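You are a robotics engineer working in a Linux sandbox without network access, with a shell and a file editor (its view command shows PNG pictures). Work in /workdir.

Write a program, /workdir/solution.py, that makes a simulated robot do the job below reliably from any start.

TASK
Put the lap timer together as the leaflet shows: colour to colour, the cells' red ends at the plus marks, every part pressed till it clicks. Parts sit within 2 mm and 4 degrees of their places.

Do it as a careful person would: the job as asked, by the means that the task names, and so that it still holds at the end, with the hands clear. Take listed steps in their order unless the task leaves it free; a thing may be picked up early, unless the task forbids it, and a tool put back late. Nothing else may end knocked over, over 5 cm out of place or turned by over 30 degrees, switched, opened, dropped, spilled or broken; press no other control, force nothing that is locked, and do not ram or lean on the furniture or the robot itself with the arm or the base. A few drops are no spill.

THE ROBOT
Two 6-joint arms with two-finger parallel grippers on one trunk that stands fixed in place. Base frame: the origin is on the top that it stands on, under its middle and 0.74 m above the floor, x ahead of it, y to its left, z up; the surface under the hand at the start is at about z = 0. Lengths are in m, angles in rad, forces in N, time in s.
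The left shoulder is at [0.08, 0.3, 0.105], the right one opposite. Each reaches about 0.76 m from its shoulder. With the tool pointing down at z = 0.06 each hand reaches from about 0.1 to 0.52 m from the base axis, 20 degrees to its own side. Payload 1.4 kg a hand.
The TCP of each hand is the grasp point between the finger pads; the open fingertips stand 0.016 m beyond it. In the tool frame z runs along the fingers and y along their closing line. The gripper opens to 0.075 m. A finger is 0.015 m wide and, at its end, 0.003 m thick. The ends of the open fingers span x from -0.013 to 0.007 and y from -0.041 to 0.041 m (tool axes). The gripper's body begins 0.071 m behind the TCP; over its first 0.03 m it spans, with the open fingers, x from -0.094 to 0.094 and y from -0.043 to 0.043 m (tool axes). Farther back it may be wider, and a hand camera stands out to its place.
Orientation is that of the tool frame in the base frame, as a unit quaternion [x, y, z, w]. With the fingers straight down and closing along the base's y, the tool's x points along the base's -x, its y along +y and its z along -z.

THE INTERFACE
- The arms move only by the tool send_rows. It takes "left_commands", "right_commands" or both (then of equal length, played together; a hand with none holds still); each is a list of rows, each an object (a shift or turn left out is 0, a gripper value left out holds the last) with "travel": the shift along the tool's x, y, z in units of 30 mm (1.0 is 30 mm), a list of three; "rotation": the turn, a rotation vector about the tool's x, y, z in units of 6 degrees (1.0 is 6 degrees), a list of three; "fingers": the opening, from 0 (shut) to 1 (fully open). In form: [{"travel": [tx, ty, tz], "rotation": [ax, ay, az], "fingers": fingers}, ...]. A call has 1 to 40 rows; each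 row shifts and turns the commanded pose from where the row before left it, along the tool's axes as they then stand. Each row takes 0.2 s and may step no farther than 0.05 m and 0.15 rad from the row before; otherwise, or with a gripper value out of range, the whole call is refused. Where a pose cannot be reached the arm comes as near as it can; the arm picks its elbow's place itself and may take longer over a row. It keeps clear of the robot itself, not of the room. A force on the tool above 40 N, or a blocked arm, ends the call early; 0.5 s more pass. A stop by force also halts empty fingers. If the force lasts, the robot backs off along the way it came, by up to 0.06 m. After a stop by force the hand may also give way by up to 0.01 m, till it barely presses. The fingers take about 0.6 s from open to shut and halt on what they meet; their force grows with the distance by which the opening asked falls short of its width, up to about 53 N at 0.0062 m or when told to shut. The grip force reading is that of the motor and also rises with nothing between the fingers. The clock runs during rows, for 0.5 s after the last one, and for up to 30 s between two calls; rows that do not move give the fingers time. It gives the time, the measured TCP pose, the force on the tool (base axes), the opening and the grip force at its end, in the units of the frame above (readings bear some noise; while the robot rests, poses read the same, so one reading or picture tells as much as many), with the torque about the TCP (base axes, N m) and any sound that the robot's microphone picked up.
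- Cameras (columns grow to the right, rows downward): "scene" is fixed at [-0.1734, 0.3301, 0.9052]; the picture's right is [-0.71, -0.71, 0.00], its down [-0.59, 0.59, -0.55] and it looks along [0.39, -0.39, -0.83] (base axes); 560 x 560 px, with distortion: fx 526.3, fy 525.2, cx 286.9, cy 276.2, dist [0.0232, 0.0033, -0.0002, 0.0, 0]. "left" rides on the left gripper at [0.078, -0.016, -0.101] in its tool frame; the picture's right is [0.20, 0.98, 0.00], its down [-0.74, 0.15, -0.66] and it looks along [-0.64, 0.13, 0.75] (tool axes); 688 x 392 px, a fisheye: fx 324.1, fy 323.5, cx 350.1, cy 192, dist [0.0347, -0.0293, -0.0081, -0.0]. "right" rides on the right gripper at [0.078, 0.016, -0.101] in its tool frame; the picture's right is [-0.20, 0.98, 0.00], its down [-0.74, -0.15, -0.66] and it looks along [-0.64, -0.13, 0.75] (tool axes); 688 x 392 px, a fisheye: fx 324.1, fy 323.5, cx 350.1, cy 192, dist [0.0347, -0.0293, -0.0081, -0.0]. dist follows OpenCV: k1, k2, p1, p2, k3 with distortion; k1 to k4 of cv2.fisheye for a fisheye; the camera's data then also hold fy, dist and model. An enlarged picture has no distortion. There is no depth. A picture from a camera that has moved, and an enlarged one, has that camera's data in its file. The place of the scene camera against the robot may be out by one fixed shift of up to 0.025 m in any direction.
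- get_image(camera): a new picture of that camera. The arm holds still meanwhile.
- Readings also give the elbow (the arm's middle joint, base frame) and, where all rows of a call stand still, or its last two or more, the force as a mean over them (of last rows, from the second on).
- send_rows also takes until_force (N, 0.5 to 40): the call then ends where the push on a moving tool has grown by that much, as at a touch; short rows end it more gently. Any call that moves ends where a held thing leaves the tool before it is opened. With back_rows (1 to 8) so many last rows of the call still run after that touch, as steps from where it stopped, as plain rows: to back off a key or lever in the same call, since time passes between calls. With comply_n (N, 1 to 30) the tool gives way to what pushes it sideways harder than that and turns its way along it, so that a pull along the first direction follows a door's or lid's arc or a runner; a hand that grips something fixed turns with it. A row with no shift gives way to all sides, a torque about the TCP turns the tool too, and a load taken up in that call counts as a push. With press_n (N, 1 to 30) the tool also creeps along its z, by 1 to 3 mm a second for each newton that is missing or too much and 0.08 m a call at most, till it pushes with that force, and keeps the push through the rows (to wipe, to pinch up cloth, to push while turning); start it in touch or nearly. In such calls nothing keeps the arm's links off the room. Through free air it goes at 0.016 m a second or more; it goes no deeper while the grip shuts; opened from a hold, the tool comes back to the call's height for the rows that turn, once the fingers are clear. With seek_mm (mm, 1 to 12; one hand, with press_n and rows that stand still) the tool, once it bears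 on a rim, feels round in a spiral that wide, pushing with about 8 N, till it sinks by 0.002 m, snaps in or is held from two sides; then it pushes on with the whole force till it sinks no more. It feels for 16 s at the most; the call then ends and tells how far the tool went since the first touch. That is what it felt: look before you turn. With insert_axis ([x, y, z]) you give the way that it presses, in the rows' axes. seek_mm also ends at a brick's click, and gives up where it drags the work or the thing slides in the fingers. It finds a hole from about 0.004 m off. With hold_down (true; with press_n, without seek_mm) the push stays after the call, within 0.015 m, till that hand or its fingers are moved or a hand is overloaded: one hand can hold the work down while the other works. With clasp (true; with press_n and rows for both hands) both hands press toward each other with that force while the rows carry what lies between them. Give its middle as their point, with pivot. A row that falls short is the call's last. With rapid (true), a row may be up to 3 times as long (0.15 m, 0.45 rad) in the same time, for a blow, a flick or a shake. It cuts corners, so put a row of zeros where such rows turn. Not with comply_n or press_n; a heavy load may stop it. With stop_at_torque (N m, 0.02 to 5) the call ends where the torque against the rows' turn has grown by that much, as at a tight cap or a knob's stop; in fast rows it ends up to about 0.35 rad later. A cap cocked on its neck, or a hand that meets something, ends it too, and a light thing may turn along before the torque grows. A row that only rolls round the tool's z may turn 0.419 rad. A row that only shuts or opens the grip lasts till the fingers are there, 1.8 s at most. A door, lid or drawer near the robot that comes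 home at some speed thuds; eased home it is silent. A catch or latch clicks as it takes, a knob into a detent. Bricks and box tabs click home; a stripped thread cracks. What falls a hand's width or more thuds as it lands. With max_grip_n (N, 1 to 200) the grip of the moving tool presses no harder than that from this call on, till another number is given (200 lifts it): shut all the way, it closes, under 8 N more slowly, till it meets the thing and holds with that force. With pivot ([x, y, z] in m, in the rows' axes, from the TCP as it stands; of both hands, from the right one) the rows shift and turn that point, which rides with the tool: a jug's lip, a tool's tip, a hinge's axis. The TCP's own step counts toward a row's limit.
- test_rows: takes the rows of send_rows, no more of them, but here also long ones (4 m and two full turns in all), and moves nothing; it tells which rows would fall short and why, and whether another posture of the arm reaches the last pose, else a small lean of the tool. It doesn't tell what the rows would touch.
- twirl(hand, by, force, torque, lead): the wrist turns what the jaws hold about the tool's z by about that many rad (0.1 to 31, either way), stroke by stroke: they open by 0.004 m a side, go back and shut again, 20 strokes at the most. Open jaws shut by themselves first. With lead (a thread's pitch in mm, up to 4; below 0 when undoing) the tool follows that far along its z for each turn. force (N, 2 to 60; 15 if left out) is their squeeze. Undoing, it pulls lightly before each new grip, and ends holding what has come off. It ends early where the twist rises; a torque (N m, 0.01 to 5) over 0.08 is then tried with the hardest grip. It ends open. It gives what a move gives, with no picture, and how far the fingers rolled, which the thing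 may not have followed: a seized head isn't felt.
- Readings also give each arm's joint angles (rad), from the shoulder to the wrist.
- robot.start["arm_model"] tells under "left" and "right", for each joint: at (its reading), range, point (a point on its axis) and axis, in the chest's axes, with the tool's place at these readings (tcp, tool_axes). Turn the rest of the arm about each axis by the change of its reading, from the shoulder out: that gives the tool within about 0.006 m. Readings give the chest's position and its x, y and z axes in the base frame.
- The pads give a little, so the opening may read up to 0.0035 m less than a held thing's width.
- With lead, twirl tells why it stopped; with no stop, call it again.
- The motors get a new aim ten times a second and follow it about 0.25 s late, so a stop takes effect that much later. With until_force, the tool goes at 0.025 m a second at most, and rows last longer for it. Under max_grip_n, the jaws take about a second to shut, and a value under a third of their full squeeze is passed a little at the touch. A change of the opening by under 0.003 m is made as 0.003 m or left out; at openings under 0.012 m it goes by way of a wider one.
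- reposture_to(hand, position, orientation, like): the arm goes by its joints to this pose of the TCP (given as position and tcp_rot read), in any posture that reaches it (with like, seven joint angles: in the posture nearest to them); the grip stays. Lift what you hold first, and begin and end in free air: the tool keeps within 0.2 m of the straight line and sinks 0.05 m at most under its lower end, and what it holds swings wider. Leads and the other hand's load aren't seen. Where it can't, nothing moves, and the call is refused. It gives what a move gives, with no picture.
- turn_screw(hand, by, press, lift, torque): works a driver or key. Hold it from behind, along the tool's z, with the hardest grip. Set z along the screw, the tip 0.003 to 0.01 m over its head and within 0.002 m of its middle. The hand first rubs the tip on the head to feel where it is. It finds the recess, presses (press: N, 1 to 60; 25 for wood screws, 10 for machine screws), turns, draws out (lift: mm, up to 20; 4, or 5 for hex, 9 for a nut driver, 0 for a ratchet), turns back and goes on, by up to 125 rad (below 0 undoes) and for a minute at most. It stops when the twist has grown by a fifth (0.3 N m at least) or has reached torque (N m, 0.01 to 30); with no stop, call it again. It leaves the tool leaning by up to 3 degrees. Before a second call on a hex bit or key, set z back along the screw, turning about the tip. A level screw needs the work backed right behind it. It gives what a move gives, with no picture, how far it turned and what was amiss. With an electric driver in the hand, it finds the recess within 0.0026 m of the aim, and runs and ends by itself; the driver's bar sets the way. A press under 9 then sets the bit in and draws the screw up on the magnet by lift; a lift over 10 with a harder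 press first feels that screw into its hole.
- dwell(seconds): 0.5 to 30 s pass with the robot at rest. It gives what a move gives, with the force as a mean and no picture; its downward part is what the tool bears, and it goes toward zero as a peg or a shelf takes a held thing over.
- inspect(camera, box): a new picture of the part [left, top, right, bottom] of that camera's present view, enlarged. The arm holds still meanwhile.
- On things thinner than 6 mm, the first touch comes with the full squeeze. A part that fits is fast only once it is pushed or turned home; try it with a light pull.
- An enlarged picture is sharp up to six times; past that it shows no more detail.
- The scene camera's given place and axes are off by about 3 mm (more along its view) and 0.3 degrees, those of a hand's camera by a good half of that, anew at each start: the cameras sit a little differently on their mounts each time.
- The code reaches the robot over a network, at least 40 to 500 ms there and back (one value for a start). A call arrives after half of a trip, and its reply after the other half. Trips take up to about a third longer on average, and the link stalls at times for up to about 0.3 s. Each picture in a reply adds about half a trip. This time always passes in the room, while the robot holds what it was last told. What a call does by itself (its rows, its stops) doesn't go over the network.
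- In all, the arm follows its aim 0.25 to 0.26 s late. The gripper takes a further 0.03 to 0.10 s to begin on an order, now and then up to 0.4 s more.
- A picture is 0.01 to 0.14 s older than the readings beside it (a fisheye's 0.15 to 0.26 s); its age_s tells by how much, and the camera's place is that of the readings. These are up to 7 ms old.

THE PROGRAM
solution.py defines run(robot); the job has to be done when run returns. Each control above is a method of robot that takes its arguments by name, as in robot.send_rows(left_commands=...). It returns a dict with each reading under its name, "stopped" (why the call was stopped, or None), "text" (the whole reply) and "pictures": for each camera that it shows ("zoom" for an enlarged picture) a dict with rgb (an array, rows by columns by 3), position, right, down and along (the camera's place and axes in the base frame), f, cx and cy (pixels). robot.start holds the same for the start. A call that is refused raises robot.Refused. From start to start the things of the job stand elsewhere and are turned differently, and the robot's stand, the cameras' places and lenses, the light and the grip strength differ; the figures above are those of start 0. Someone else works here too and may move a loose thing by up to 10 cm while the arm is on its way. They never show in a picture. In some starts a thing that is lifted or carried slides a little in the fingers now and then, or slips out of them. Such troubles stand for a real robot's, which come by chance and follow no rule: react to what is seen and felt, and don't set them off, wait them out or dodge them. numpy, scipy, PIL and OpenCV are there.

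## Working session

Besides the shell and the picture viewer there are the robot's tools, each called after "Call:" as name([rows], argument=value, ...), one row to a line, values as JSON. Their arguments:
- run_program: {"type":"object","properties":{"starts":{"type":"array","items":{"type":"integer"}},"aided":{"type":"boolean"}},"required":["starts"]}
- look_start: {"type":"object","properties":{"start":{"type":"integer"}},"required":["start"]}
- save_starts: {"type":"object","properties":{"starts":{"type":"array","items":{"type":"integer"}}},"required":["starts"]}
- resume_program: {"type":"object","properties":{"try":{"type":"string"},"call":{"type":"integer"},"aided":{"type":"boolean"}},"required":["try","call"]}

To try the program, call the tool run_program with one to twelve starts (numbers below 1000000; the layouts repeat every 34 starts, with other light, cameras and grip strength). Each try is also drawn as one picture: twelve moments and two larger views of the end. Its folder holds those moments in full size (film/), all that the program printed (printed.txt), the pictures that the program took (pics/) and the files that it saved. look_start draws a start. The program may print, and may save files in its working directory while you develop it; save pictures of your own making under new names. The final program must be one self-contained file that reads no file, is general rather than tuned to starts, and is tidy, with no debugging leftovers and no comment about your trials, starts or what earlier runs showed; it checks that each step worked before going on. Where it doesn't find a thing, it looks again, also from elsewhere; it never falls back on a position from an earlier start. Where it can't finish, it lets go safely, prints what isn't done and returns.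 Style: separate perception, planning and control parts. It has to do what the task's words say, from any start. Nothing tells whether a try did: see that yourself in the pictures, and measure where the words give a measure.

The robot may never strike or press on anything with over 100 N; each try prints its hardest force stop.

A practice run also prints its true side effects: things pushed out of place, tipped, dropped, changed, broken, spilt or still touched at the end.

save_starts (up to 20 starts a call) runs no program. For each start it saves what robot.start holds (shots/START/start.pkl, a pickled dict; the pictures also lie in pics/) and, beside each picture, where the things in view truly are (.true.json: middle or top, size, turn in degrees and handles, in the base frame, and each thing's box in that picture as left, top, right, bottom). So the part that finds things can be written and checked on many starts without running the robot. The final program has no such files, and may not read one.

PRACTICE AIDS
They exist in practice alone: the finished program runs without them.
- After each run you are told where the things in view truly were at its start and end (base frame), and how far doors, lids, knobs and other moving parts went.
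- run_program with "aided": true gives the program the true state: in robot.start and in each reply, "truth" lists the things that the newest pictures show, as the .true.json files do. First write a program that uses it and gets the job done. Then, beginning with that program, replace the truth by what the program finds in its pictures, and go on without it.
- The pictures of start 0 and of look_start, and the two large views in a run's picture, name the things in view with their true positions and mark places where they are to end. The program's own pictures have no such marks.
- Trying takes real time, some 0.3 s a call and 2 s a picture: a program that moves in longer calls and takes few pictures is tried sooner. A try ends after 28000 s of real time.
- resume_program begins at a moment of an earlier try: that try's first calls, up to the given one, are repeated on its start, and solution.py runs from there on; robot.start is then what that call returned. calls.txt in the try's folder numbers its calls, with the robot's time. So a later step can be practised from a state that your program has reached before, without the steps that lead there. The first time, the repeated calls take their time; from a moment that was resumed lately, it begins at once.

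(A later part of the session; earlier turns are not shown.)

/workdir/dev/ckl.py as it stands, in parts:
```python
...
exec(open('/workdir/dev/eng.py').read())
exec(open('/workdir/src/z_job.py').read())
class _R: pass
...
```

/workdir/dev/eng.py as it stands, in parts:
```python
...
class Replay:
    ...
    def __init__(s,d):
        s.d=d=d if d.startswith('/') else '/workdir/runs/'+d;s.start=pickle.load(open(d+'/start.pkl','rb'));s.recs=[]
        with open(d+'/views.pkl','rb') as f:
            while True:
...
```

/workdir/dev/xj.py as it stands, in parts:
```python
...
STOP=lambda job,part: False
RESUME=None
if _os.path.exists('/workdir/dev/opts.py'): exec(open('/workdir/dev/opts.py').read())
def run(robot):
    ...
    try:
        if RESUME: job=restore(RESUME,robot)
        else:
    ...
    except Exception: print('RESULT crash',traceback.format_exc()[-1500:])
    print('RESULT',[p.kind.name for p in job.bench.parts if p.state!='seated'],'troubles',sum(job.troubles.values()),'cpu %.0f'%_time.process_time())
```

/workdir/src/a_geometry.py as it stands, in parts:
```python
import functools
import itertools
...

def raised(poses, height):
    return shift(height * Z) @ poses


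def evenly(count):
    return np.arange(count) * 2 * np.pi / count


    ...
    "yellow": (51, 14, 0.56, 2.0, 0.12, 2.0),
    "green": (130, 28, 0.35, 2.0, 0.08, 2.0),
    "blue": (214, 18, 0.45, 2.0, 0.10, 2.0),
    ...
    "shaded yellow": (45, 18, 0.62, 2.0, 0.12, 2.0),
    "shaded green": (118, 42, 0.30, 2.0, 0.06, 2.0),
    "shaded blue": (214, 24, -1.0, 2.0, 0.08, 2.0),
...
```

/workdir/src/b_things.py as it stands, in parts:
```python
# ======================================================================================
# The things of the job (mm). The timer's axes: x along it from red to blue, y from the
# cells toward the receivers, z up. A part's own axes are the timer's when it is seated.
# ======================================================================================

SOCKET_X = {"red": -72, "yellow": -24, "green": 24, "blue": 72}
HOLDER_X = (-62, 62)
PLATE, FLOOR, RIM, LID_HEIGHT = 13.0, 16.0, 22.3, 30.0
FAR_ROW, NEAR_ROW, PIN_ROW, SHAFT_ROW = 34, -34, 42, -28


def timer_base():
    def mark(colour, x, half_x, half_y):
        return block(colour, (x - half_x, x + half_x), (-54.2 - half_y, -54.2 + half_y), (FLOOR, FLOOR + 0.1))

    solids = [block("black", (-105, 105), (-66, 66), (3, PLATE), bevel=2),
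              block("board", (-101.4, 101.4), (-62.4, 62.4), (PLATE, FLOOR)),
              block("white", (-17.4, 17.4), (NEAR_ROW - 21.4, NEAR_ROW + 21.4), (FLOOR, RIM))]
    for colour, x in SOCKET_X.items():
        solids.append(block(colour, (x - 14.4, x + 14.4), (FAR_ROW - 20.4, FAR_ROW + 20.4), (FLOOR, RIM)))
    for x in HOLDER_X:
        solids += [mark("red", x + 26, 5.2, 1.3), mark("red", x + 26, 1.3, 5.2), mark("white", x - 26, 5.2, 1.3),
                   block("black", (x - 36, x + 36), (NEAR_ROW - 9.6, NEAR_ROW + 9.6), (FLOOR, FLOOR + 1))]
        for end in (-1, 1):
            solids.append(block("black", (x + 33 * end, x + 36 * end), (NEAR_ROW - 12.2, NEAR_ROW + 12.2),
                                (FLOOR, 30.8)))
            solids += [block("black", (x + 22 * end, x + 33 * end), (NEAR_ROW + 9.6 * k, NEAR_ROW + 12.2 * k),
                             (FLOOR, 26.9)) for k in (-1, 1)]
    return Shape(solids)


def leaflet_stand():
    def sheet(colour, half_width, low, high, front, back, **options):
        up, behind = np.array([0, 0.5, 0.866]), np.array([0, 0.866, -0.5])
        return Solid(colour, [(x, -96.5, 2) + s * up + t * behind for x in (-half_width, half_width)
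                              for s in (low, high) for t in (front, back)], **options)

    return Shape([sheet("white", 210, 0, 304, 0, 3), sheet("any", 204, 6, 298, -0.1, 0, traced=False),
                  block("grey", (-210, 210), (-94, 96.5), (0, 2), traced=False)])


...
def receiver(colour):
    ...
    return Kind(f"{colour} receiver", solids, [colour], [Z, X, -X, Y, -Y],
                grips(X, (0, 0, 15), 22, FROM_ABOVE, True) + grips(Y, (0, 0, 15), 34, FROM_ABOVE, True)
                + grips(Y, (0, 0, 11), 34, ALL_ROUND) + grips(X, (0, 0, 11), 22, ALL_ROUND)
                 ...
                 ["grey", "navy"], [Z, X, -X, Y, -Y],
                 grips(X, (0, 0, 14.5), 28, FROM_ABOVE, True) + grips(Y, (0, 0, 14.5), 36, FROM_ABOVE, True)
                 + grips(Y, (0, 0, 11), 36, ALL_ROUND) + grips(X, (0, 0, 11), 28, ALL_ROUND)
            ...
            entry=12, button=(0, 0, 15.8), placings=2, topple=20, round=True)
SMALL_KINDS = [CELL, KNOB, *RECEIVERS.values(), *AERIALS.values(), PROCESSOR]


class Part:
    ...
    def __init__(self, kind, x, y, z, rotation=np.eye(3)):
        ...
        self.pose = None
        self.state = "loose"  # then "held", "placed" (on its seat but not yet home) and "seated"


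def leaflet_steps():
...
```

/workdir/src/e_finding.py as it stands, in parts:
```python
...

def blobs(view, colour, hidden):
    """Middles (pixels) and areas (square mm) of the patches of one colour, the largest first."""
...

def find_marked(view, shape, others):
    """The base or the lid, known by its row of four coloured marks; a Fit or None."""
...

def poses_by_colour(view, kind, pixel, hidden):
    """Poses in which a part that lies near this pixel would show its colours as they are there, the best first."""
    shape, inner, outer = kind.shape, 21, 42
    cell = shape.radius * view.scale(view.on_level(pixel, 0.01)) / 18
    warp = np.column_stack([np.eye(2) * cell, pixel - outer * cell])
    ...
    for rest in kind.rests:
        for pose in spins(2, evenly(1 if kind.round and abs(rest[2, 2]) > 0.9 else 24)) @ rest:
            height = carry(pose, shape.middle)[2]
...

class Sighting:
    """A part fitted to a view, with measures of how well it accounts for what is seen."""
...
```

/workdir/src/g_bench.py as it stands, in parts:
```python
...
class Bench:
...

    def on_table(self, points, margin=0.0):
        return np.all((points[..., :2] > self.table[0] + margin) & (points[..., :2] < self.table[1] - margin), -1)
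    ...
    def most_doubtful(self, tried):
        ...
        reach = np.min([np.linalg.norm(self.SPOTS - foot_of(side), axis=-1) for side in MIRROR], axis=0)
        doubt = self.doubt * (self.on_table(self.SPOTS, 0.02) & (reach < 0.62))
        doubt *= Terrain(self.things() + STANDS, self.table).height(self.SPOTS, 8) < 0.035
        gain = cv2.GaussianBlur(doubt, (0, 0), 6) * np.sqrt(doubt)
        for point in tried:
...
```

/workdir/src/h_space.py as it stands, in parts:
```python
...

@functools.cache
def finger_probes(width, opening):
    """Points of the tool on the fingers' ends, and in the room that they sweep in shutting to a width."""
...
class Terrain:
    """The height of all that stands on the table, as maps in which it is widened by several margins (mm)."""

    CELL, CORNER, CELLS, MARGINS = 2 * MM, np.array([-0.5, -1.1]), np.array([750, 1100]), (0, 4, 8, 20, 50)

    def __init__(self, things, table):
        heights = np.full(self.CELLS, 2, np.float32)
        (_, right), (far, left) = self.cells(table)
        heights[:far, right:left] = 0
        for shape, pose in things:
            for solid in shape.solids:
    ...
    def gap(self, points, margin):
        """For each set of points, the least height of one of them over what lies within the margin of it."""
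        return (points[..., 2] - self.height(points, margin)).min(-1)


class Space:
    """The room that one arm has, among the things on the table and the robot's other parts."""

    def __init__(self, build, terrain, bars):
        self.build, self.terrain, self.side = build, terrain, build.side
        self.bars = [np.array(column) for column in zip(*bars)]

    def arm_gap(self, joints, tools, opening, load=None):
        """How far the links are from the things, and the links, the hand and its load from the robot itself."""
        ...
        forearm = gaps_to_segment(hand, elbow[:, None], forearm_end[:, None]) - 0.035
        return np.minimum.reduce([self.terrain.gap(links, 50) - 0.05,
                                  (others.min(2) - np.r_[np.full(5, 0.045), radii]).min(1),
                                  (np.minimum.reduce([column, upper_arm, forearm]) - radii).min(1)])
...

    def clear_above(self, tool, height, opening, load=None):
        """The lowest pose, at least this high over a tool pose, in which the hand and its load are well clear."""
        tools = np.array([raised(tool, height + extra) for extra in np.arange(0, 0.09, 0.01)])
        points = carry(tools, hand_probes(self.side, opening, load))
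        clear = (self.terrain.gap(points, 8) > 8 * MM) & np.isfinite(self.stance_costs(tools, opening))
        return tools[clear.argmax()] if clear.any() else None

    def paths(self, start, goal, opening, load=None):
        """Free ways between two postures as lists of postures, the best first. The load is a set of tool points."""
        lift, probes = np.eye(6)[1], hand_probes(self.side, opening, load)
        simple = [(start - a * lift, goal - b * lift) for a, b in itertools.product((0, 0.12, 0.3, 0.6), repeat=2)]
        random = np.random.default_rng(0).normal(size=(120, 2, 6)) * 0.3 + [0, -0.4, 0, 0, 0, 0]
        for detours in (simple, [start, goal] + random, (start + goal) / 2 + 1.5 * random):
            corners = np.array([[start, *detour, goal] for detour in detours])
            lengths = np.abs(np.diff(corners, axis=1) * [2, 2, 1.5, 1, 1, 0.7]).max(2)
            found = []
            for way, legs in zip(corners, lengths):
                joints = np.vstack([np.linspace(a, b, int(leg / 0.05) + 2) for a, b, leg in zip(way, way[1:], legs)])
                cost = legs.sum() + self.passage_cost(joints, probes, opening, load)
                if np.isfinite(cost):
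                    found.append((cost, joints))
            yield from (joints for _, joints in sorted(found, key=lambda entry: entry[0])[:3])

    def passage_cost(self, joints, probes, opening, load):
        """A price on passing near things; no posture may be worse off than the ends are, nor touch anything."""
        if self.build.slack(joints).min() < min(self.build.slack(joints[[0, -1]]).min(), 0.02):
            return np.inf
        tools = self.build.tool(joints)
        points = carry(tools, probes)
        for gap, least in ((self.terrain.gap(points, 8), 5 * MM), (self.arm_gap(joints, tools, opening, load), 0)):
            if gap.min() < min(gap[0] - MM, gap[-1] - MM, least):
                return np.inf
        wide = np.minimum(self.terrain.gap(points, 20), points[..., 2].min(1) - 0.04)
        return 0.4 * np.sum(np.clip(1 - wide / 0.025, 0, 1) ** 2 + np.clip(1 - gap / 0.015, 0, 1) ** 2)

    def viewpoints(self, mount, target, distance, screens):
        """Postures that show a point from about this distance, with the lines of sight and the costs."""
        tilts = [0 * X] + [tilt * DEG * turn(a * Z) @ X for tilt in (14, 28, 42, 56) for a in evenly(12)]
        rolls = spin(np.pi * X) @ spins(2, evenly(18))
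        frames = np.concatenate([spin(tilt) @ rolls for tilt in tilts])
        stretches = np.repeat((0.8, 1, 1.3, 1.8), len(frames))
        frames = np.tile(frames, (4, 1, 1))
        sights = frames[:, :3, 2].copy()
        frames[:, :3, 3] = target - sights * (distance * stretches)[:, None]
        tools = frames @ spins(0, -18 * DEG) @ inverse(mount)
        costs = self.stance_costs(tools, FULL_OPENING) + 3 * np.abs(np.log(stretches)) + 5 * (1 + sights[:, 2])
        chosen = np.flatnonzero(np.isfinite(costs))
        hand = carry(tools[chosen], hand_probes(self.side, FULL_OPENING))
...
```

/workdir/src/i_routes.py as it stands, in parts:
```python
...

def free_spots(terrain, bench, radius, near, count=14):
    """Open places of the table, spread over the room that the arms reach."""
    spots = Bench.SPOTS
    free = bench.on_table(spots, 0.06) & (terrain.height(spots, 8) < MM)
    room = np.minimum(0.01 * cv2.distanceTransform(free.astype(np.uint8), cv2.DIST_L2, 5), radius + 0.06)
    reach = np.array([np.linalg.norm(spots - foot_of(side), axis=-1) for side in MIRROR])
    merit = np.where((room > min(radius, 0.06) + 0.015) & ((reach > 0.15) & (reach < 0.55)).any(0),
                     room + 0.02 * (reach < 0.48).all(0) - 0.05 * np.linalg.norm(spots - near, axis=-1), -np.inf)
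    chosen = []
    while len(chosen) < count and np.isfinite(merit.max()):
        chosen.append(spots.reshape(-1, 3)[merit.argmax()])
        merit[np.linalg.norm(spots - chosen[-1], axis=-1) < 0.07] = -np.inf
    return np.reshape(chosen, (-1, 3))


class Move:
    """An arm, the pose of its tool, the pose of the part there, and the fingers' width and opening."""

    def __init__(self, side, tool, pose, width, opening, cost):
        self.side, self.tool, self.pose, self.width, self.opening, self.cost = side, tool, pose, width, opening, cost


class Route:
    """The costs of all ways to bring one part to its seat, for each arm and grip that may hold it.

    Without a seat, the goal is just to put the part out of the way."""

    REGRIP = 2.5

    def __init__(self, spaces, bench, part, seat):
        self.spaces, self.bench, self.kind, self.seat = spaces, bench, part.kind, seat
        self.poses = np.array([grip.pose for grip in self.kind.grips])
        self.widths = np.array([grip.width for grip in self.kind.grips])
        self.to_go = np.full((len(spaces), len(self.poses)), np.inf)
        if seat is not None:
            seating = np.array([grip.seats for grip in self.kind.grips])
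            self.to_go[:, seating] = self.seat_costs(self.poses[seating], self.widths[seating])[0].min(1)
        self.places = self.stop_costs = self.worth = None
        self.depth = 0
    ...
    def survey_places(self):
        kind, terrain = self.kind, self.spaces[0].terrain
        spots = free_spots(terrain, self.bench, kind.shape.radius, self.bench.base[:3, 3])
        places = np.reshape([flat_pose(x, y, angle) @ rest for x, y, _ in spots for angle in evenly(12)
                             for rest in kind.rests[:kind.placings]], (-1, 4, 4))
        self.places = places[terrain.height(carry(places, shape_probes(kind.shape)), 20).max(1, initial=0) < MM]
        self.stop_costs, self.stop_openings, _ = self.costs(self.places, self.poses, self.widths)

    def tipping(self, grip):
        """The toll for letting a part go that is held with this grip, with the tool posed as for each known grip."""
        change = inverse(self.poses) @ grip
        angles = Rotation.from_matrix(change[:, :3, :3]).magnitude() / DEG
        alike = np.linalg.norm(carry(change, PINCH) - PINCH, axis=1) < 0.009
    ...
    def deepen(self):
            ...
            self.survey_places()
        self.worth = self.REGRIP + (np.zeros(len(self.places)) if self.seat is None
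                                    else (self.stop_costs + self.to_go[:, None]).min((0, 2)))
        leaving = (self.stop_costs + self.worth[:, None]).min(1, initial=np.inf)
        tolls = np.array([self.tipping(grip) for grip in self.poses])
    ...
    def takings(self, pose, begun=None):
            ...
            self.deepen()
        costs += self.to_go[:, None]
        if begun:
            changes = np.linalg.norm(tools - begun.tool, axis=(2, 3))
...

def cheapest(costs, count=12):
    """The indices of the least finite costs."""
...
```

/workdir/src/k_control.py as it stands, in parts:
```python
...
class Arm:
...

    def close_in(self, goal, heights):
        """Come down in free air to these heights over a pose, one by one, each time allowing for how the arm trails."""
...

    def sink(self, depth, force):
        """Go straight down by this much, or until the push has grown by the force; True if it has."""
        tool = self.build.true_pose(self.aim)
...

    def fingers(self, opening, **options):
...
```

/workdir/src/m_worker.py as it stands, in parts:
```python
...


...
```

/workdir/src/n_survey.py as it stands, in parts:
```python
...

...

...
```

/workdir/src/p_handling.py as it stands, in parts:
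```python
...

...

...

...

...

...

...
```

```bash
cd /workdir && cat dev/lay.py dev/t8.py; cat > /tmp/a.py <<'EOF'
exec(open('/workdir/dev/ckl.py').read())
j=ck('017_start7',376);b=j.bench
for p in b.parts[4:7]: print(p.state,p.pose[:3,3],p.pose[:3,2])
print({k is CELL_REST:(v[:2,3],heading(v[:3,0])/DEG) for k,v in b.fixtures.items()})
R=Replay('017_start7');print([(r['n'],r['name']) for r in R.recs if length(r['middle'][:2]-[.147,-.018])<.12])
EOF
python /tmp/a.py; python dev/sh.py 017_start7 86 s800
```

```text
# a Bench from the truth of a layout
from tru import truth
import os;os.chdir('/workdir')
def true_bench(s):
    b=Bench();T=truth(s)
    for t in T:
        c=np.array(t['centre']);n=t['name']
        if n=='timer base': b.base=flat_pose(*c[:2],t['yaw']*DEG)
        if n=='peg block': b.fixtures[PEG_BLOCK]=flat_pose(*c[:2],t['yaw']*DEG)
        if n=='cell rest': b.fixtures[CELL_REST]=flat_pose(*c[:2],t['yaw']*DEG)
    if b.base is None: return None
    x,y=b.base[:2,3];b.table=np.array([[x-.38,y-.61],[x+.43,y+.61]])
    b.fixtures[LEAFLET]=flat_pose(x+.31,y+.045,-np.pi/2)
    for t in T:
        if 'rest' in t['name']: continue
        for p in b.parts:
            if p.pose is None and all(w in t['name'] for w in p.kind.name.split()):
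                k=p.kind;yaw=t['yaw']*DEG
                rest=k.rests[0] if (k.round or k is LID) else k.rests[1]
                a=0
                if k is CELL: a=yaw-heading(rest[:3,2])
                elif k.round and k is not KNOB: a=yaw+(np.pi if 'blue' in k.name and t['foot_top_z'][1]<.0195 else 98*DEG)-heading(rest[:3,2])
                elif k is LID: a=yaw
                elif k is not KNOB: a=yaw+(0 if k is PROCESSOR else 9*DEG)-heading(rest[:3,2])
                p.pose=flat_pose(*t['centre'][:2],a)@rest
                p.pose[2,3]+=max(0,t['foot_top_z'][0]);break
    return b
YAW_AERIAL=YAW_BOX=0
class FakeRobot:
    def __init__(s,n): s.start=pickle.load(open(f'/workdir/shots/{n}/start.pkl','rb'))
exec(open('/workdir/dev/eng.py').read());exec(open('/workdir/dev/lay.py').read())
for s in eval(sys.argv[1]):
    b=true_bench(s)
    if b is None: print(s,'no base');continue
    w=Worker(FakeRobot(s),b);t0=time.process_time();out=[]
    for step in b.steps:
        for p in step:
            seat=b.base@p.seat
            if p.pose is not None:
                ter=Terrain(b.things(p)+STANDS,b.table);r=Route([w.space(k,ter) for k in MIRROR],b,p,seat);m=r.takings(p.pose)
                nm=''.join(x[0] for x in p.kind.name.split())
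                out.append('%s:%s'%(nm,'%s%.1f'%(m[0].side[0],m[0].cost) if m else 'NONE%s(%d)'%(p.pose[:2,3].round(2),np.isfinite(r.to_go).sum())))
            p.pose,p.state=seat,'seated'
    print(s,b.base[:2,3].round(2),'%.0fs'%(time.process_time()-t0),' '.join(out),flush=True)
seated [0.267 0.192 0.026] [-0.002 -1.     0.   ]
loose [ 0.147 -0.019  0.009] [-0.479 -0.878  0.005]
loose [ 0.195 -0.163  0.014] [ 0.23  -0.973  0.009]
{False: (array([0.38 , 0.388]), 90.0), True: (array([ 0.124, -0.006]), 62.0)}
[(86, 'left')]
```

View /workdir/v/sh.png

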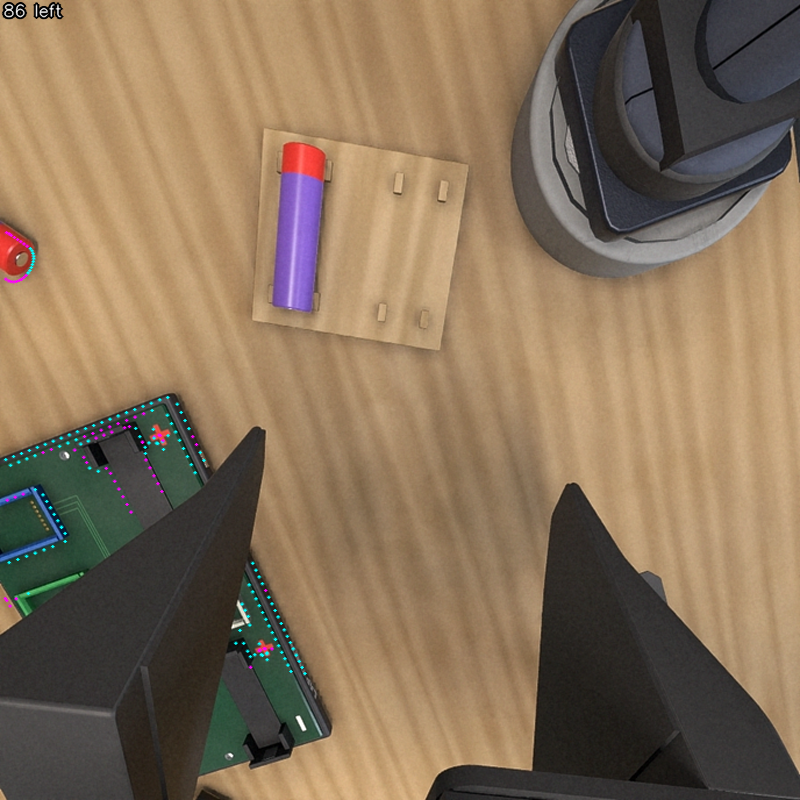

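```bash
cd /workdir && cat > /tmp/a.py <<'EOF'
exec(open('/workdir/dev/eng.py').read())
G=[];B=[]
for run in sorted(glob.glob('/workdir/runs/01[4-7]_start*')):
    if not os.path.exists(run+'/views.pkl'): continue
    try: R=Replay(run)
    except Exception as e: continue
    g=[];b=[]
    for i,r in enumerate(R.recs):
        if r['name']=='scene' or not r.get('tag') : continue
        if not ('green' in r['tag'] or i%4==0): continue
        w=R.worker(i);v=R.view(i,w=w);th=w.bench.things()+[(l.part.kind.shape,w.arms[k].tool()@l.in_hand) for k,l in w.loads.items() if l]+v.blockers
        n=70;grid=np.stack(np.meshgrid(*np.linspace([0,0],v.size-1,n).T),-1).reshape(-1,2)
        d,t,s,c=v.first_hit(th,v.rays(grid));hsv=v.sample(v.hsv(),grid)
        isb=np.array([x[0] is BASE for x in th]+[False])[t]
        for out,m in((g,(SHADED[c]==SHADED[COLOUR_INDEX['green']])&~isb),(b,c==COLOUR_INDEX['board'])):
            m=cv2.erode(m.reshape(n,n).astype(np.uint8),np.ones((5,5))).ravel()>0;out.append(hsv[m])
    g=np.vstack(g or [np.zeros((0,3))]);b=np.vstack(b or [np.zeros((0,3))]);G.append(g);B.append(b);print(run[-12:],len(g),len(b),np.median(b,0) if len(b) else '')
G=np.vstack(G);B=np.vstack(B);ims=[]
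for A in(G,B):
    A=A[(A[:,0]>80)&(A[:,0]<190)];H,_,_=np.histogram2d(A[:,2],A[:,1],bins=50,range=[[0,1.25],[0,1]]);ims.append(np.log1p(H)/np.log1p(H.max()));print(np.percentile(A[:,0],[5,50,95]))
im=cv2.resize((np.dstack([ims[1]*0,ims[0],ims[1]])[::-1]*255).astype(np.uint8),(500,500),interpolation=cv2.INTER_NEAREST)
for k in range(1,10): cv2.line(im,(k*50,0),(k*50,500),(90,90,90),1)
for k in range(1,7): cv2.line(im,(0,500-k*80),(500,500-k*80),(90,90,90),1)
R=Replay('017_start9');i=R.find(230);w=R.worker(i);v=R.view(i,w=w)
f=Fit([v],BASE,w.bench.base,stiffness((8,8,4),(1,1,3)),24,count=1200)
s=8;xs=np.arange(-20,45,1/s);ys=np.arange(5,62,1/s)
P=np.stack(np.meshgrid(xs+24-12,ys,RIM),-1)[:,:,0]*MM;o=cv2.remap(canvas(v),v.project(carry(f.pose,P.reshape(-1,3))).reshape(len(ys),-1,2).astype(np.float32),None,cv2.INTER_CUBIC)
for hx,hy,c in((14.4,20.4,(255,0,255)),(11.6,17.6,(255,255,255))):
    for x in(-hx,hx):
        for y in(-hy,0,hy): cv2.circle(o,(int((x+12+20)*s),int((y+34-5)*s)),2,c,-1)
    for y in(-hy,hy): cv2.circle(o,(int((12+20)*s),int((y+34-5)*s)),2,c,-1)
o=cv2.copyMakeBorder(o,0,500-o.shape[0],0,0,0)
cv2.imwrite('v/a.png',np.hstack([im,o]))
EOF
python /tmp/a.py
```

```text
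/014_start11 0 377 [95.292  0.104  0.6  ]
/014_start14 0 454 [112.352   0.114   0.472]
s/014_start5 0 436 [110.407   0.18    0.415]
s/014_start7 0 402 [132.605   0.204   0.404]
s/015_start1 2775 2778 [128.567   0.29    0.34 ]
s/015_start7 2819 3488 [134.745   0.279   0.408]
s/016_start1 0 0 
/016_start11 0 0 
s/016_start7 0 0 
s/016_start9 0 8 [142.799   0.403   0.267]
s/017_start1 2263 2965 [123.476   0.243   0.335]
/017_start11 2030 3755 [125.789   0.251   0.401]
s/017_start7 2171 5594 [135.308   0.245   0.414]
s/017_start9 473 259 [136.198   0.289   0.307]
[106.005 132.833 139.309]
[ 94.958 131.776 143.377]
```

View /workdir/v/a.png

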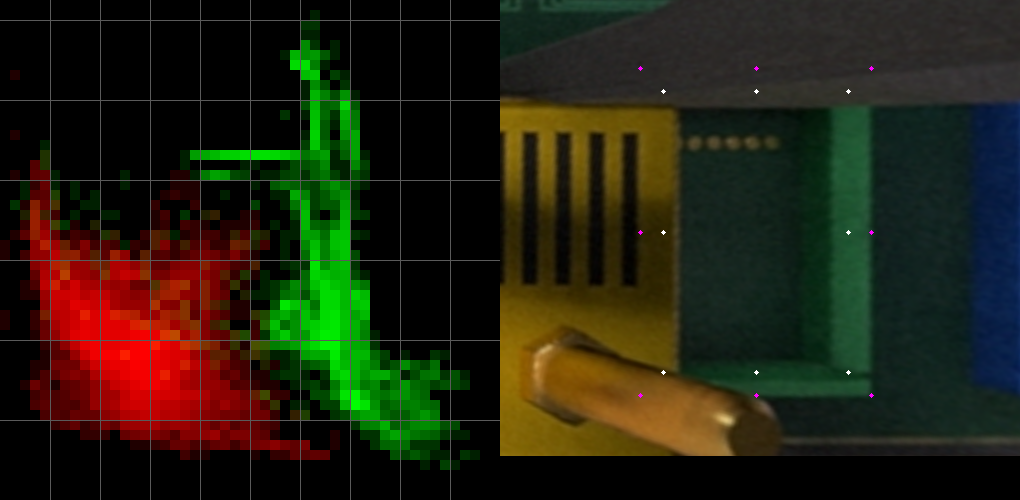

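```bash
cd /workdir && cp -r src /tmp/src_017 && python - <<'EOF'
def sub(p,a,b,n=1):
    s=open('src/'+p).read();assert a in s,(p,a);open('src/'+p,'w').write(s.replace(a,b) if n==0 else s.replace(a,b,n))
def cut(p,a,b,new):
    s=open('src/'+p).read();i=s.index(a);j=s.index(b,i) if b else len(s);open('src/'+p,'w').write(s[:i]+new+s[j:])

# colours
sub('a_geometry.py','"green": (130, 28, 0.35,','"green": (130, 28, 0.50,')
sub('a_geometry.py','"shaded green": (118, 42, 0.30,','"shaded green": (118, 42, 0.46,')
# grips
sub('b_things.py','grips(X, (0, 0, 15), 22, FROM_ABOVE, True) + grips(Y, (0, 0, 15), 34, FROM_ABOVE, True)','grips(X, (0, 0, 17.5), 22, FROM_ABOVE, True) + grips(Y, (0, 0, 17.5), 34, FROM_ABOVE, True)')
sub('b_things.py','grips(X, (0, 0, 14.5), 28, FROM_ABOVE, True) + grips(Y, (0, 0, 14.5), 36, FROM_ABOVE, True)','grips(X, (0, 0, 16.5), 28, FROM_ABOVE, True) + grips(Y, (0, 0, 16.5), 36, FROM_ABOVE, True)')
sub('b_things.py','''SMALL_KINDS = [CELL, KNOB, *RECEIVERS.values(), *AERIALS.values(), PROCESSOR]
''','''SMALL_KINDS = [CELL, KNOB, *RECEIVERS.values(), *AERIALS.values(), PROCESSOR]
GROUNDS = [PEG_BLOCK, CELL_REST, BASE, LID.shape]  # what a small part may lie on
''')
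sub('b_things.py','''        self.state = "loose"  # then "held", "placed" (on its seat but not yet home) and "seated"
''','''        self.state = "loose"  # then "held", "placed" (on its seat but not yet home) and "seated"
        self.troubles = 0
''')

# finding
cut('e_finding.py','def blobs(','def find_marked','''def blobs(view, colour, hidden, busy=None):
    """Middles (pixels) and areas (square mm) of the patches of one colour, the largest first.

    Where the picture is `busy`, narrow strips of the colour are passed over."""
    mask = ((view.mask(colour) > 0.6) & ~hidden).astype(np.uint8)
    if busy is not None:
        width = int(0.01 * view.scale(view.on_level(view.size / 2, 0.02))) + 1
        closed = cv2.morphologyEx(mask, cv2.MORPH_CLOSE, np.ones((width // 4 + 1,) * 2))
        mask[busy] = cv2.morphologyEx(closed, cv2.MORPH_OPEN, cv2.getStructuringElement(2, (width, width)))[busy]
    _, _, boxes, middles = cv2.connectedComponentsWithStats(mask)
    spots = view.on_level(middles[1:], 0.015)
    areas = boxes[1:, 4] * ((spots - view.eye) @ view.camera[:3, 2] / view.f / MM) ** 2
    return [(middles[1 + i], areas[i]) for i in np.argsort(-areas) if boxes[1 + i, 4] > 8]


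''')
sub('e_finding.py','def poses_by_colour(view, kind, pixel, hidden):','def poses_by_colour(view, kind, pixel, hidden, level):')
sub('e_finding.py','cell = shape.radius * view.scale(view.on_level(pixel, 0.01)) / 18','cell = shape.radius * view.scale(view.on_level(pixel, level + 0.01)) / 18')
sub('e_finding.py','else 24)) @ rest:','else 24)) @ raised(rest, level):')
cut('e_finding.py','class Sighting:',None,'''def support(points, things):
    """The height of the things, or else of the table, under each point."""
    eye = points.mean(0) + 3 * Z
    rays = unit(points - eye)
    depths = [shape.cast(carry(inverse(pose), eye), rays @ pose[:3, :3])[0] for shape, pose in things]
    return np.maximum(eye[2] + rays[:, 2] * np.min(depths, axis=0, initial=np.inf), 0)


def settled(shape, pose, eye, things):
    """A pose moved along the line of sight till the shape rests on what is under it, if it nearly does."""
    points = carry(pose, np.vstack([shape.points] + [(s.points + s.points[::-1]) / 2 for s in shape.solids]))
    middle = carry(pose, shape.middle)
    points[:, :2] += 3 * MM * unit((middle - points)[:, :2])
    gap = np.min(points[:, 2] - support(points, things))
    return shift(-gap * (middle - eye) / (middle - eye)[2]) @ pose if -7 * MM < gap < 4 * MM else pose


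class Sighting:
    """A part fitted to a view, with measures of how well it accounts for what is seen."""

    def __init__(self, view, kind, guess, others, belief=None, reach=0.005):
        middle = guess[:3, :3] @ kind.shape.middle
        if belief is None:
            perched = kind is not LID and support(carry(guess, kind.shape.points), others).max() > MM
            belief = stiffness((12, 12, 8 if perched else 3), (12, 12, 15) if perched else (4, 4, 15), about=middle)
        scale = view.scale(guess[:3, 3] + middle)
        self.kind, self.view = kind, view
        self.fit = Fit([view], kind.shape, guess, belief, max(5.0, reach * scale), others=others,
                       count=600 if kind is LID else 260)
        self.pose = self.fit.pose
        self.fill, area, self.share = agreement(view, kind.shape, self.pose, others)
        self.merit = (self.fill - 0.45) * area + 6 * (self.fit.quality - 0.45) * self.fit.extent / MM
        self.good = self.fit.quality > 0.58 and self.fill > 0.68 and self.share > 0.4 and self.fit.count > 15


def recognise(view, kinds, pixel, others):
    """Sightings of the ways in which a part of these kinds may lie at a pixel."""
    rays = view.rays([pixel])
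    depth, number, _, _ = view.first_hit([(shape, raised(pose, 0.012)) for shape, pose in others], rays)
    level = max(view.eye[2] + rays[0, 2] * depth[0] - 0.012, 0) if np.isfinite(depth[0]) else 0
    hidden = view.cover([thing for i, thing in enumerate(others) if not level or i != number[0]] + view.blockers)
    return [Sighting(view, kind, guess, others) for kind in kinds
            for guess in poses_by_colour(view, kind, pixel, hidden, level)[:8 if level else 5]]


def best_of(sightings):
    best = max(sightings, key=lambda sighting: sighting.merit, default=None)
    return best if best and best.good else None


def find_parts(view, kinds, others, grounds, wanted):
    """Sightings of parts of these kinds, on the table where `wanted` (a test on points) holds or on those
    of the other things that are `grounds`; and the spots of their colours that remain unexplained."""
    found, others, riddles = [], list(others), []
    margin = 0.004 * view.scale(view.on_level(view.size / 2, 0))
    claimed = view.cover([thing for thing in others if thing[0] not in grounds] + view.blockers, margin)
    busy = view.cover([thing for thing in others if thing[0] in grounds], margin)
    patches = [(area, colour, pixel) for colour in sorted({key for kind in kinds for key in kind.keys})
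               for pixel, area in blobs(view, colour, claimed, busy)
               if 50 < area < 2000 and wanted(view.on_level(pixel, 0.012))]
    for _, colour, pixel in sorted(patches, key=lambda patch: (patch[1] not in VIVID, -patch[0]))[:20]:
        if not view.sample(view.cover([(s.kind.shape, s.pose) for s in found], 2), pixel):
            sighting = best_of(recognise(view, [kind for kind in SMALL_KINDS if colour in kind.keys], pixel, others))
            if sighting and sighting.share > 0.65:
                found.append(sighting)
                others.append((sighting.kind.shape, sighting.pose))
            elif colour in VIVID:
                riddles.append(view.on_level(pixel, 0.012))
    return found, riddles
''')

# bench
sub('g_bench.py','''    def on_table(self''','''    def move_timer(self, pose):
        self.base = flat_pose(*pose[:2, 3], heading(pose[:3, 0]))
        for part in self.parts:
            if part.state in ("placed", "seated"):
                part.pose = self.base @ part.seat

    def on_table(self''')
sub('g_bench.py','''        doubt = self.doubt * (self.on_table(self.SPOTS, 0.02) & (reach < 0.62))
        doubt *= Terrain(self.things() + STANDS, self.table).height(self.SPOTS, 8) < 0.035
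''','''        doubt = self.doubt * (self.on_table(self.SPOTS, 0.02) & (reach < 0.62))
        doubt *= Terrain(self.things() + STANDS, self.table).height(self.SPOTS, 0) < 0.045
''')

# space
sub('h_space.py','''    """The height of all that stands on the table, as maps in which it is widened by several margins (mm)."""
''','''    """The height of all that stands on the table, as maps in which it is widened by several margins (mm).

    Walls rise from the table's far and right edges."""
''')
sub('h_space.py','''        heights = np.full(self.CELLS, 2, np.float32)
        (_, right), (far, left) = self.cells(table)
        heights[:far, right:left] = 0
''','''        self.table, heights = table, np.full(self.CELLS, 2, np.float32)
        (_, right), (far, _) = self.cells(table)
        heights[:far, right:] = 0
''')
sub('h_space.py','''        return (points[..., 2] - self.height(points, margin)).min(-1)
''','''        return (points[..., 2] - self.height(points, margin)).min(-1)

    def wall_gap(self, points):
        return np.minimum(self.table[1, 0] - points[..., 0], points[..., 1] - self.table[0, 1]).min(-1)

    def fall_risk(self, points):
        """For each set of points, how bad it would be if a thing there fell: from high, onto others, or off the table."""
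        middle = points.mean(-2)
        inside = np.minimum(middle[..., :2] - self.table[0], self.table[1] - middle[..., :2]).min(-1)
        return points[..., 2].min(-1) / 0.04 + 2 * (self.height(middle, 20) > 0.01) + np.maximum(0.16 - inside, 0) / 0.02
''')
sub('h_space.py','''        return np.minimum.reduce([self.terrain.gap(links, 50) - 0.05,
''','''        return np.minimum.reduce([self.terrain.gap(links, 50) - 0.05, self.terrain.wall_gap(links) - 0.085,
''')
cut('h_space.py','    def paths(self','    def viewpoints','''    def paths(self, start, goal, opening, load=None):
        """Free ways between two postures as lists of postures, the best first. The load is a set of tool points."""
        lift, probes = np.eye(6)[1], hand_probes(self.side, opening, load)
        simple = [(start - a * lift, goal - b * lift) for a, b in itertools.product((0, 0.12, 0.3, 0.6), repeat=2)]
        random = np.random.default_rng(0).normal(size=(120, 2, 6)) * 0.3 + [0, -0.4, 0, 0, 0, 0]
        families = [(posture_line([start, *detour, goal]) for detour in detours)
                    for detours in (simple, [start, goal] + random, (start + goal) / 2 + 1.5 * random)]
        if load is not None:
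            families[0] = itertools.chain(families[0], self.low_ways(start, goal, probes))
        for family in families:
            found = [(self.passage_cost(joints, probes, opening, load), joints) for joints in family]
            yield from (joints for cost, joints in sorted(found, key=lambda entry: entry[0])[:3] if np.isfinite(cost))

    def low_ways(self, start, goal, probes):
        """Ways that bend to one side or the other and rise only over what lies in their path."""
        first, last = self.build.tool(np.array([start, goal]))
        span = (last - first)[:3, 3]
        for bend in (0, -0.05, 0.05, -0.1, 0.1, -0.17, 0.17):
            count = 3 + int(max((length(span) + 2 * abs(bend)) / 0.012, effort_between(start, goal) / 0.05))
            shares = np.linspace(0, 1, count)[:, None]
            tools = self.build.tool(start + shares * (goal - start))
            tools[:, :3, 3] = first[:3, 3] + shares * span + bend * np.sin(np.pi * shares) * unit(np.cross(Z, span))
            needs = np.clip(0.016 - self.terrain.gap(carry(tools, probes), 20), 0, 0.2)
            tools[:, 2, 3] += (needs - 0.005 * count * np.abs(shares - shares.T)).max(1)
            yield np.vstack([start, self.build.joints(tools), goal])

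    def passage_cost(self, joints, probes, opening, load):
        """A price on a way's length and risks; no posture may be worse off than the ends are, nor touch anything."""
        if self.build.slack(joints).min() < min(self.build.slack(joints[[0, -1]]).min(), 0.02):
            return np.inf
        tools = self.build.tool(joints)
        points = carry(tools, probes)
        for gap, least in ((self.terrain.gap(points, 8), 5 * MM), (self.arm_gap(joints, tools, opening, load), 0)):
            if gap.min() < min(gap[0] - MM, gap[-1] - MM, least):
                return np.inf
        steps, wide = effort_between(joints[:-1], joints[1:]), self.terrain.gap(points, 20)
        if load is None:
            price, wide = steps.sum(), np.minimum(wide, points[..., 2].min(1) - 0.04) - 0.01
        else:
            price = steps @ (1 + self.terrain.fall_risk(carry(tools[1:], load)))
        return price + 0.4 * np.sum(np.clip(0.6 - wide / 0.025, 0, 1) ** 2 + np.clip(1 - gap / 0.015, 0, 1) ** 2)

''')
sub('h_space.py','''@functools.cache
def finger_probes''','''def effort_between(start, end):
    return np.abs((end - start) * [2, 2, 1.5, 1, 1, 0.7]).max(-1)


def posture_line(corners):
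    return np.vstack([np.linspace(a, b, int(effort_between(a, b) / 0.05) + 2) for a, b in zip(corners, corners[1:])])


@functools.cache
def finger_probes''')

# routes
cut('i_routes.py','def free_spots','class Move','''def free_spots(terrain, bench, radius, near, count=14):
    """Open places of the table within reach, well apart, the first of them close to a point."""
    spots = Bench.SPOTS
    free = bench.on_table(spots, 0.08) & (terrain.height(spots, 8) < MM)
    room = np.minimum(0.01 * cv2.distanceTransform(free.astype(np.uint8), cv2.DIST_L2, 5), radius + 0.05)
    reach = np.array([np.linalg.norm(spots - foot_of(side), axis=-1) for side in MIRROR])
    merit = np.where((room > min(radius, 0.06) + 0.015) & ((reach > 0.15) & (reach < 0.55)).any(0),
                     room + 0.01 * (reach < 0.48).all(0) - 0.15 * np.linalg.norm(spots - near, axis=-1), -np.inf)
    chosen = []
    while len(chosen) < count and np.isfinite(merit.max()):
        chosen.append(spots.reshape(-1, 3)[merit.argmax()])
        merit[np.linalg.norm(spots - chosen[-1], axis=-1) < 0.04 + 0.005 * len(chosen)] = -np.inf
    return np.reshape(chosen, (-1, 3))


''')
sub('i_routes.py','''    Without a seat, the goal is just to put the part out of the way."""
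''','''    Without a seat, the goal is just to put the part out of the way. The more trouble the part has given,
    the more chance has a say in the choice, so that what failed isn't simply tried again."""
''')
sub('i_routes.py','''        self.poses = np.array([grip.pose''','''        self.origin, self.whim = part.pose[:3, 3], min(0.5 * part.troubles, 2.5)
        self.random = np.random.default_rng(part.troubles)
        self.poses = np.array([grip.pose''')
sub('i_routes.py','''        spots = free_spots(terrain, self.bench, kind.shape.radius, self.bench.base[:3, 3])
''','''        spots = free_spots(terrain, self.bench, kind.shape.radius, self.origin)
        if self.seat is None:
            spots = spots[np.linalg.norm(spots - self.origin, axis=1) > 0.1]
''')
sub('i_routes.py','''        self.stop_costs, self.stop_openings, _ = self.costs(self.places, self.poses, self.widths)
''','''        self.stop_costs, self.stop_openings, _ = self.costs(self.places, self.poses, self.widths)
        spots = self.places[:, :3, 3]
        self.detours = (4 * np.linalg.norm(spots - self.origin, axis=1) + 0.5 * terrain.fall_risk(spots[:, None])
                        + 2 * np.linalg.norm(spots - self.bench.base[:3, 3], axis=1) - 0.8
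                        + self.whim * self.random.random(len(spots)))
''')
sub('i_routes.py','self.places = self.stop_costs = self.worth = None','self.places = self.stop_costs = self.stop_openings = self.detours = self.worth = None')
sub('i_routes.py','''        self.worth = self.REGRIP + (np.zeros(len(self.places)) if self.seat is None
                                    else (self.stop_costs + self.to_go[:, None]).min((0, 2)))
''','''        onward = 0 if self.seat is None else (self.stop_costs + self.to_go[:, None]).min((0, 2))
        self.worth = self.REGRIP + self.detours + onward
''')
sub('i_routes.py','''        costs += self.to_go[:, None]
        if begun:''','''        costs += self.to_go[:, None] + self.whim * np.random.default_rng(int(10 * self.whim)).random(costs.shape)
        if begun:''')
sub('i_routes.py','def cheapest(costs, count=12):','def cheapest(costs, count=40):')

# control
cut('k_control.py','    def close_in(self','    def sink(','''    def close_in(self, poses):
        """Go through these near poses one by one, each time allowing for how the arm trails."""
        for pose in poses:
            trail = difference(self.aim, self.reading())
            if length(trail[:3]) > 0.015 or length(trail[3:]) > 0.1:
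                raise Trouble(f"the {self.side} arm does not follow")
            aim = nudged(self.build.reading(pose), trail)
            if not np.isfinite(aim).all():
                raise Trouble("a pose is out of reach")
            step = difference(aim, self.aim)
            rows = 2 + int(max(length(step[:3]) / 0.008, length(step[3:]) / 0.04))
            stopped = self.play(np.array([between(self.aim, aim, share) for share in np.linspace(0, 1, rows + 1)[1:]]))
            if stopped:
                raise Trouble(f"the {self.side} arm was stopped: {stopped}")

''')
sub('k_control.py','''    def fingers(self''','''    def feel_for_hole(self):
        """Bearing on a rim, feel round for the way down."""
        self.play([self.aim] * 2, press_n=12, seek_mm=4, insert_axis=(-self.tool()[2, :3]).tolist())
        self.aim = self.reading()

    def fingers(self''')
sub('a_geometry.py','''def raised(poses, height):
    return shift(height * Z) @ poses
''','''def raised(poses, height):
    return shift(height * Z) @ poses


def over(pose, heights):
    return np.array([raised(pose, height) for height in heights])
''')
sub('k_control.py','np.array([raised(tool, -step) for step in spaced(0, depth, 4 * MM)[1:]])','over(tool, -spaced(0, depth, 4 * MM)[1:])')
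sub('h_space.py','np.array([raised(tool, height + extra) for extra in np.arange(0, 0.09, 0.01)])','over(tool, height + np.arange(0, 0.09, 0.01))')

# survey
sub('n_survey.py','''        self.worker, self.bench = worker, worker.bench
''','''        self.worker, self.bench = worker, worker.bench
        self.grounds = [PEG_BLOCK, CELL_REST]
''')
sub('n_survey.py','''                if count >= 16 or all(pose is not None for pose in poses.values()):
                    break
''','''                if count >= 16 or all(pose is not None for pose in poses.values()):
                    break
        self.grounds = GROUNDS
        for part in bench.parts:
            if part.pose is not None:
                self.note(part, part.pose, part.pose[:3, 3] + Z)
''')
cut('n_survey.py','        sightings, riddles = find_parts',None,'''        sightings, riddles = find_parts(view, [part.kind for part in bench.missing()], bench.things(), self.grounds,
                                        lambda point: bench.on_table(point, -0.02))
        for sighting in sightings:
            part = next((part for part in bench.missing() if part.kind is sighting.kind), None)
            if part:
                self.note(part, sighting.pose, view.eye)
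        for point in riddles:
            bench.suspect(point, 0.03, 5)

    def note(self, part, pose, eye):
        part.pose = settled(part.kind.shape, pose, eye, self.bench.things(part))

    def check(self, view, part):
        """Fit a part anew if the view shows its place, and give it up as missing if it is plainly not there."""
        others = self.bench.things(part)
        if agreement(view, part.kind.shape, part.pose, others)[2] > 0.6:
            sighting = Sighting(view, part.kind, part.pose, others)
            if sighting.good:
                self.note(part, sighting.pose, view.eye)
            elif sighting.share > 0.85 and sighting.fill < 0.45:
                self.lose(part)

    def lose(self, part):
        self.bench.suspect(part.pose[:3, 3], 0.1, 5)
        self.bench.suspect(part.pose[:3, 3], 0.3, 0.5)
        part.pose, part.state = None, "loose"

    def examine(self, side, part):
        """A close look at a part that isn't held, and at its surroundings; False if it isn't there."""
        shape, others = part.kind.shape, self.bench.things(part)
        middle = carry(part.pose, shape.middle)
        view = self.worker.view(side, middle, shape.radius + 0.04)
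        sightings = [Sighting(view, part.kind, guess, others)
                     for guess in slide_onto(view, shape, part.pose, 0.012 * view.scale(middle), others, 1)]
        if part.kind is not LID:
            sightings += recognise(view, [part.kind], view.project(middle), others)
        best = best_of(sightings)
        print("   examine", part.kind.name, [round(s.merit) for s in sightings], "q%.2f f%.2f" % (max(s.fit.quality for s in sightings), max(s.fill for s in sightings)), best and (difference(best.pose, part.pose) / np.repeat([MM, DEG], 3)).round(1))
        if best:
            self.note(part, best.pose, view.eye)
            self.take_in(view, part)
        else:
            self.lose(part)
            self.take_in(self.worker.view(side, middle, 0.17))
        return best is not None

    def sight_timer(self, view, in_front=()):
        """The timer's pose in a view, by the lid once that is on and else by the base; None if it isn't made out."""
        bench = self.bench
        lid = next(part for part in bench.parts if part.kind is LID)
        shape, offset = (LID.shape, lid.seat) if lid.state in ("placed", "seated") else (BASE, np.eye(4))
        others = bench.things(BASE, *[lid] * (shape is not BASE)) + list(in_front)
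        fit = Fit([view], shape, bench.base @ offset, stiffness((8, 8, 4), (1, 1, 3)), 24, others=others, count=1200)
        print("   timer", round(fit.quality, 2), fit.count, (difference(fit.pose, bench.base @ offset) / np.repeat([MM, DEG], 3)).round(1), fit.count and (np.sqrt(np.diag(fit.covariance)) / np.repeat([MM, DEG], 3)).round(2))
        return fit.pose @ inverse(offset) if fit.quality > 0.4 and fit.count > 60 else None
''')

# handling
cut('p_handling.py','class Handler:',None,'''class Handler:
    """Takes parts, sets them down, and seats them."""

    TOUCH, PRESSES = 6, (10, 16, 24)  # N
    LEAD = 0.012  # how far over its entry a part is lined up

    def __init__(self, worker, survey):
        self.worker, self.survey, self.bench = worker, survey, worker.bench
        self.clicks = 0  # how many had been heard when the last part was brought to its seat

    def spaces(self, *left_out):
        terrain = Terrain(self.bench.things(*left_out) + STANDS, self.bench.table)
        return [self.worker.space(side, terrain) for side in MIRROR]

    def route(self, part, aside=False, *left_out):
        return Route(self.spaces(part, *left_out), self.bench, part, None if aside else self.bench.base @ part.seat)

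    def approach(self, moves, height, opening=None):
        """Bring the hand over the first of these moves that it can get to."""
        worker, spaces, failed = self.worker, dict(zip(MIRROR, self.spaces())), []
        for move in moves:
            hover = spaces[move.side].clear_above(move.tool, height, move.width if opening is None else opening,
                                                  worker.load_probes(move.side))
            if hover is not None and len(failed) < 8 and not any(move.resembles(other) for other in failed):
                try:
                    worker.go(move.side, worker.arms[move.side].build.joints(hover), opening)
                    return move
                except NoWay:
                    failed.append(move)
        raise NoWay("the hand can't be brought there")

    def withdraw(self, side, height=HOVER):
        arm = self.worker.arms[side]
        arm.aim = arm.reading()
        arm.slide(raised(arm.tool(), height), speed=0.3)

    def recover(self):
        """After a trouble: note what has left the fingers, and get the hands up and clear."""
        for side, arm in self.worker.arms.items():
            load = self.worker.loads[side]
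            if load:
                arm.aim = arm.reading()
                arm.play([arm.aim] * 3)
            if load and arm.width() < load.width - 0.006:
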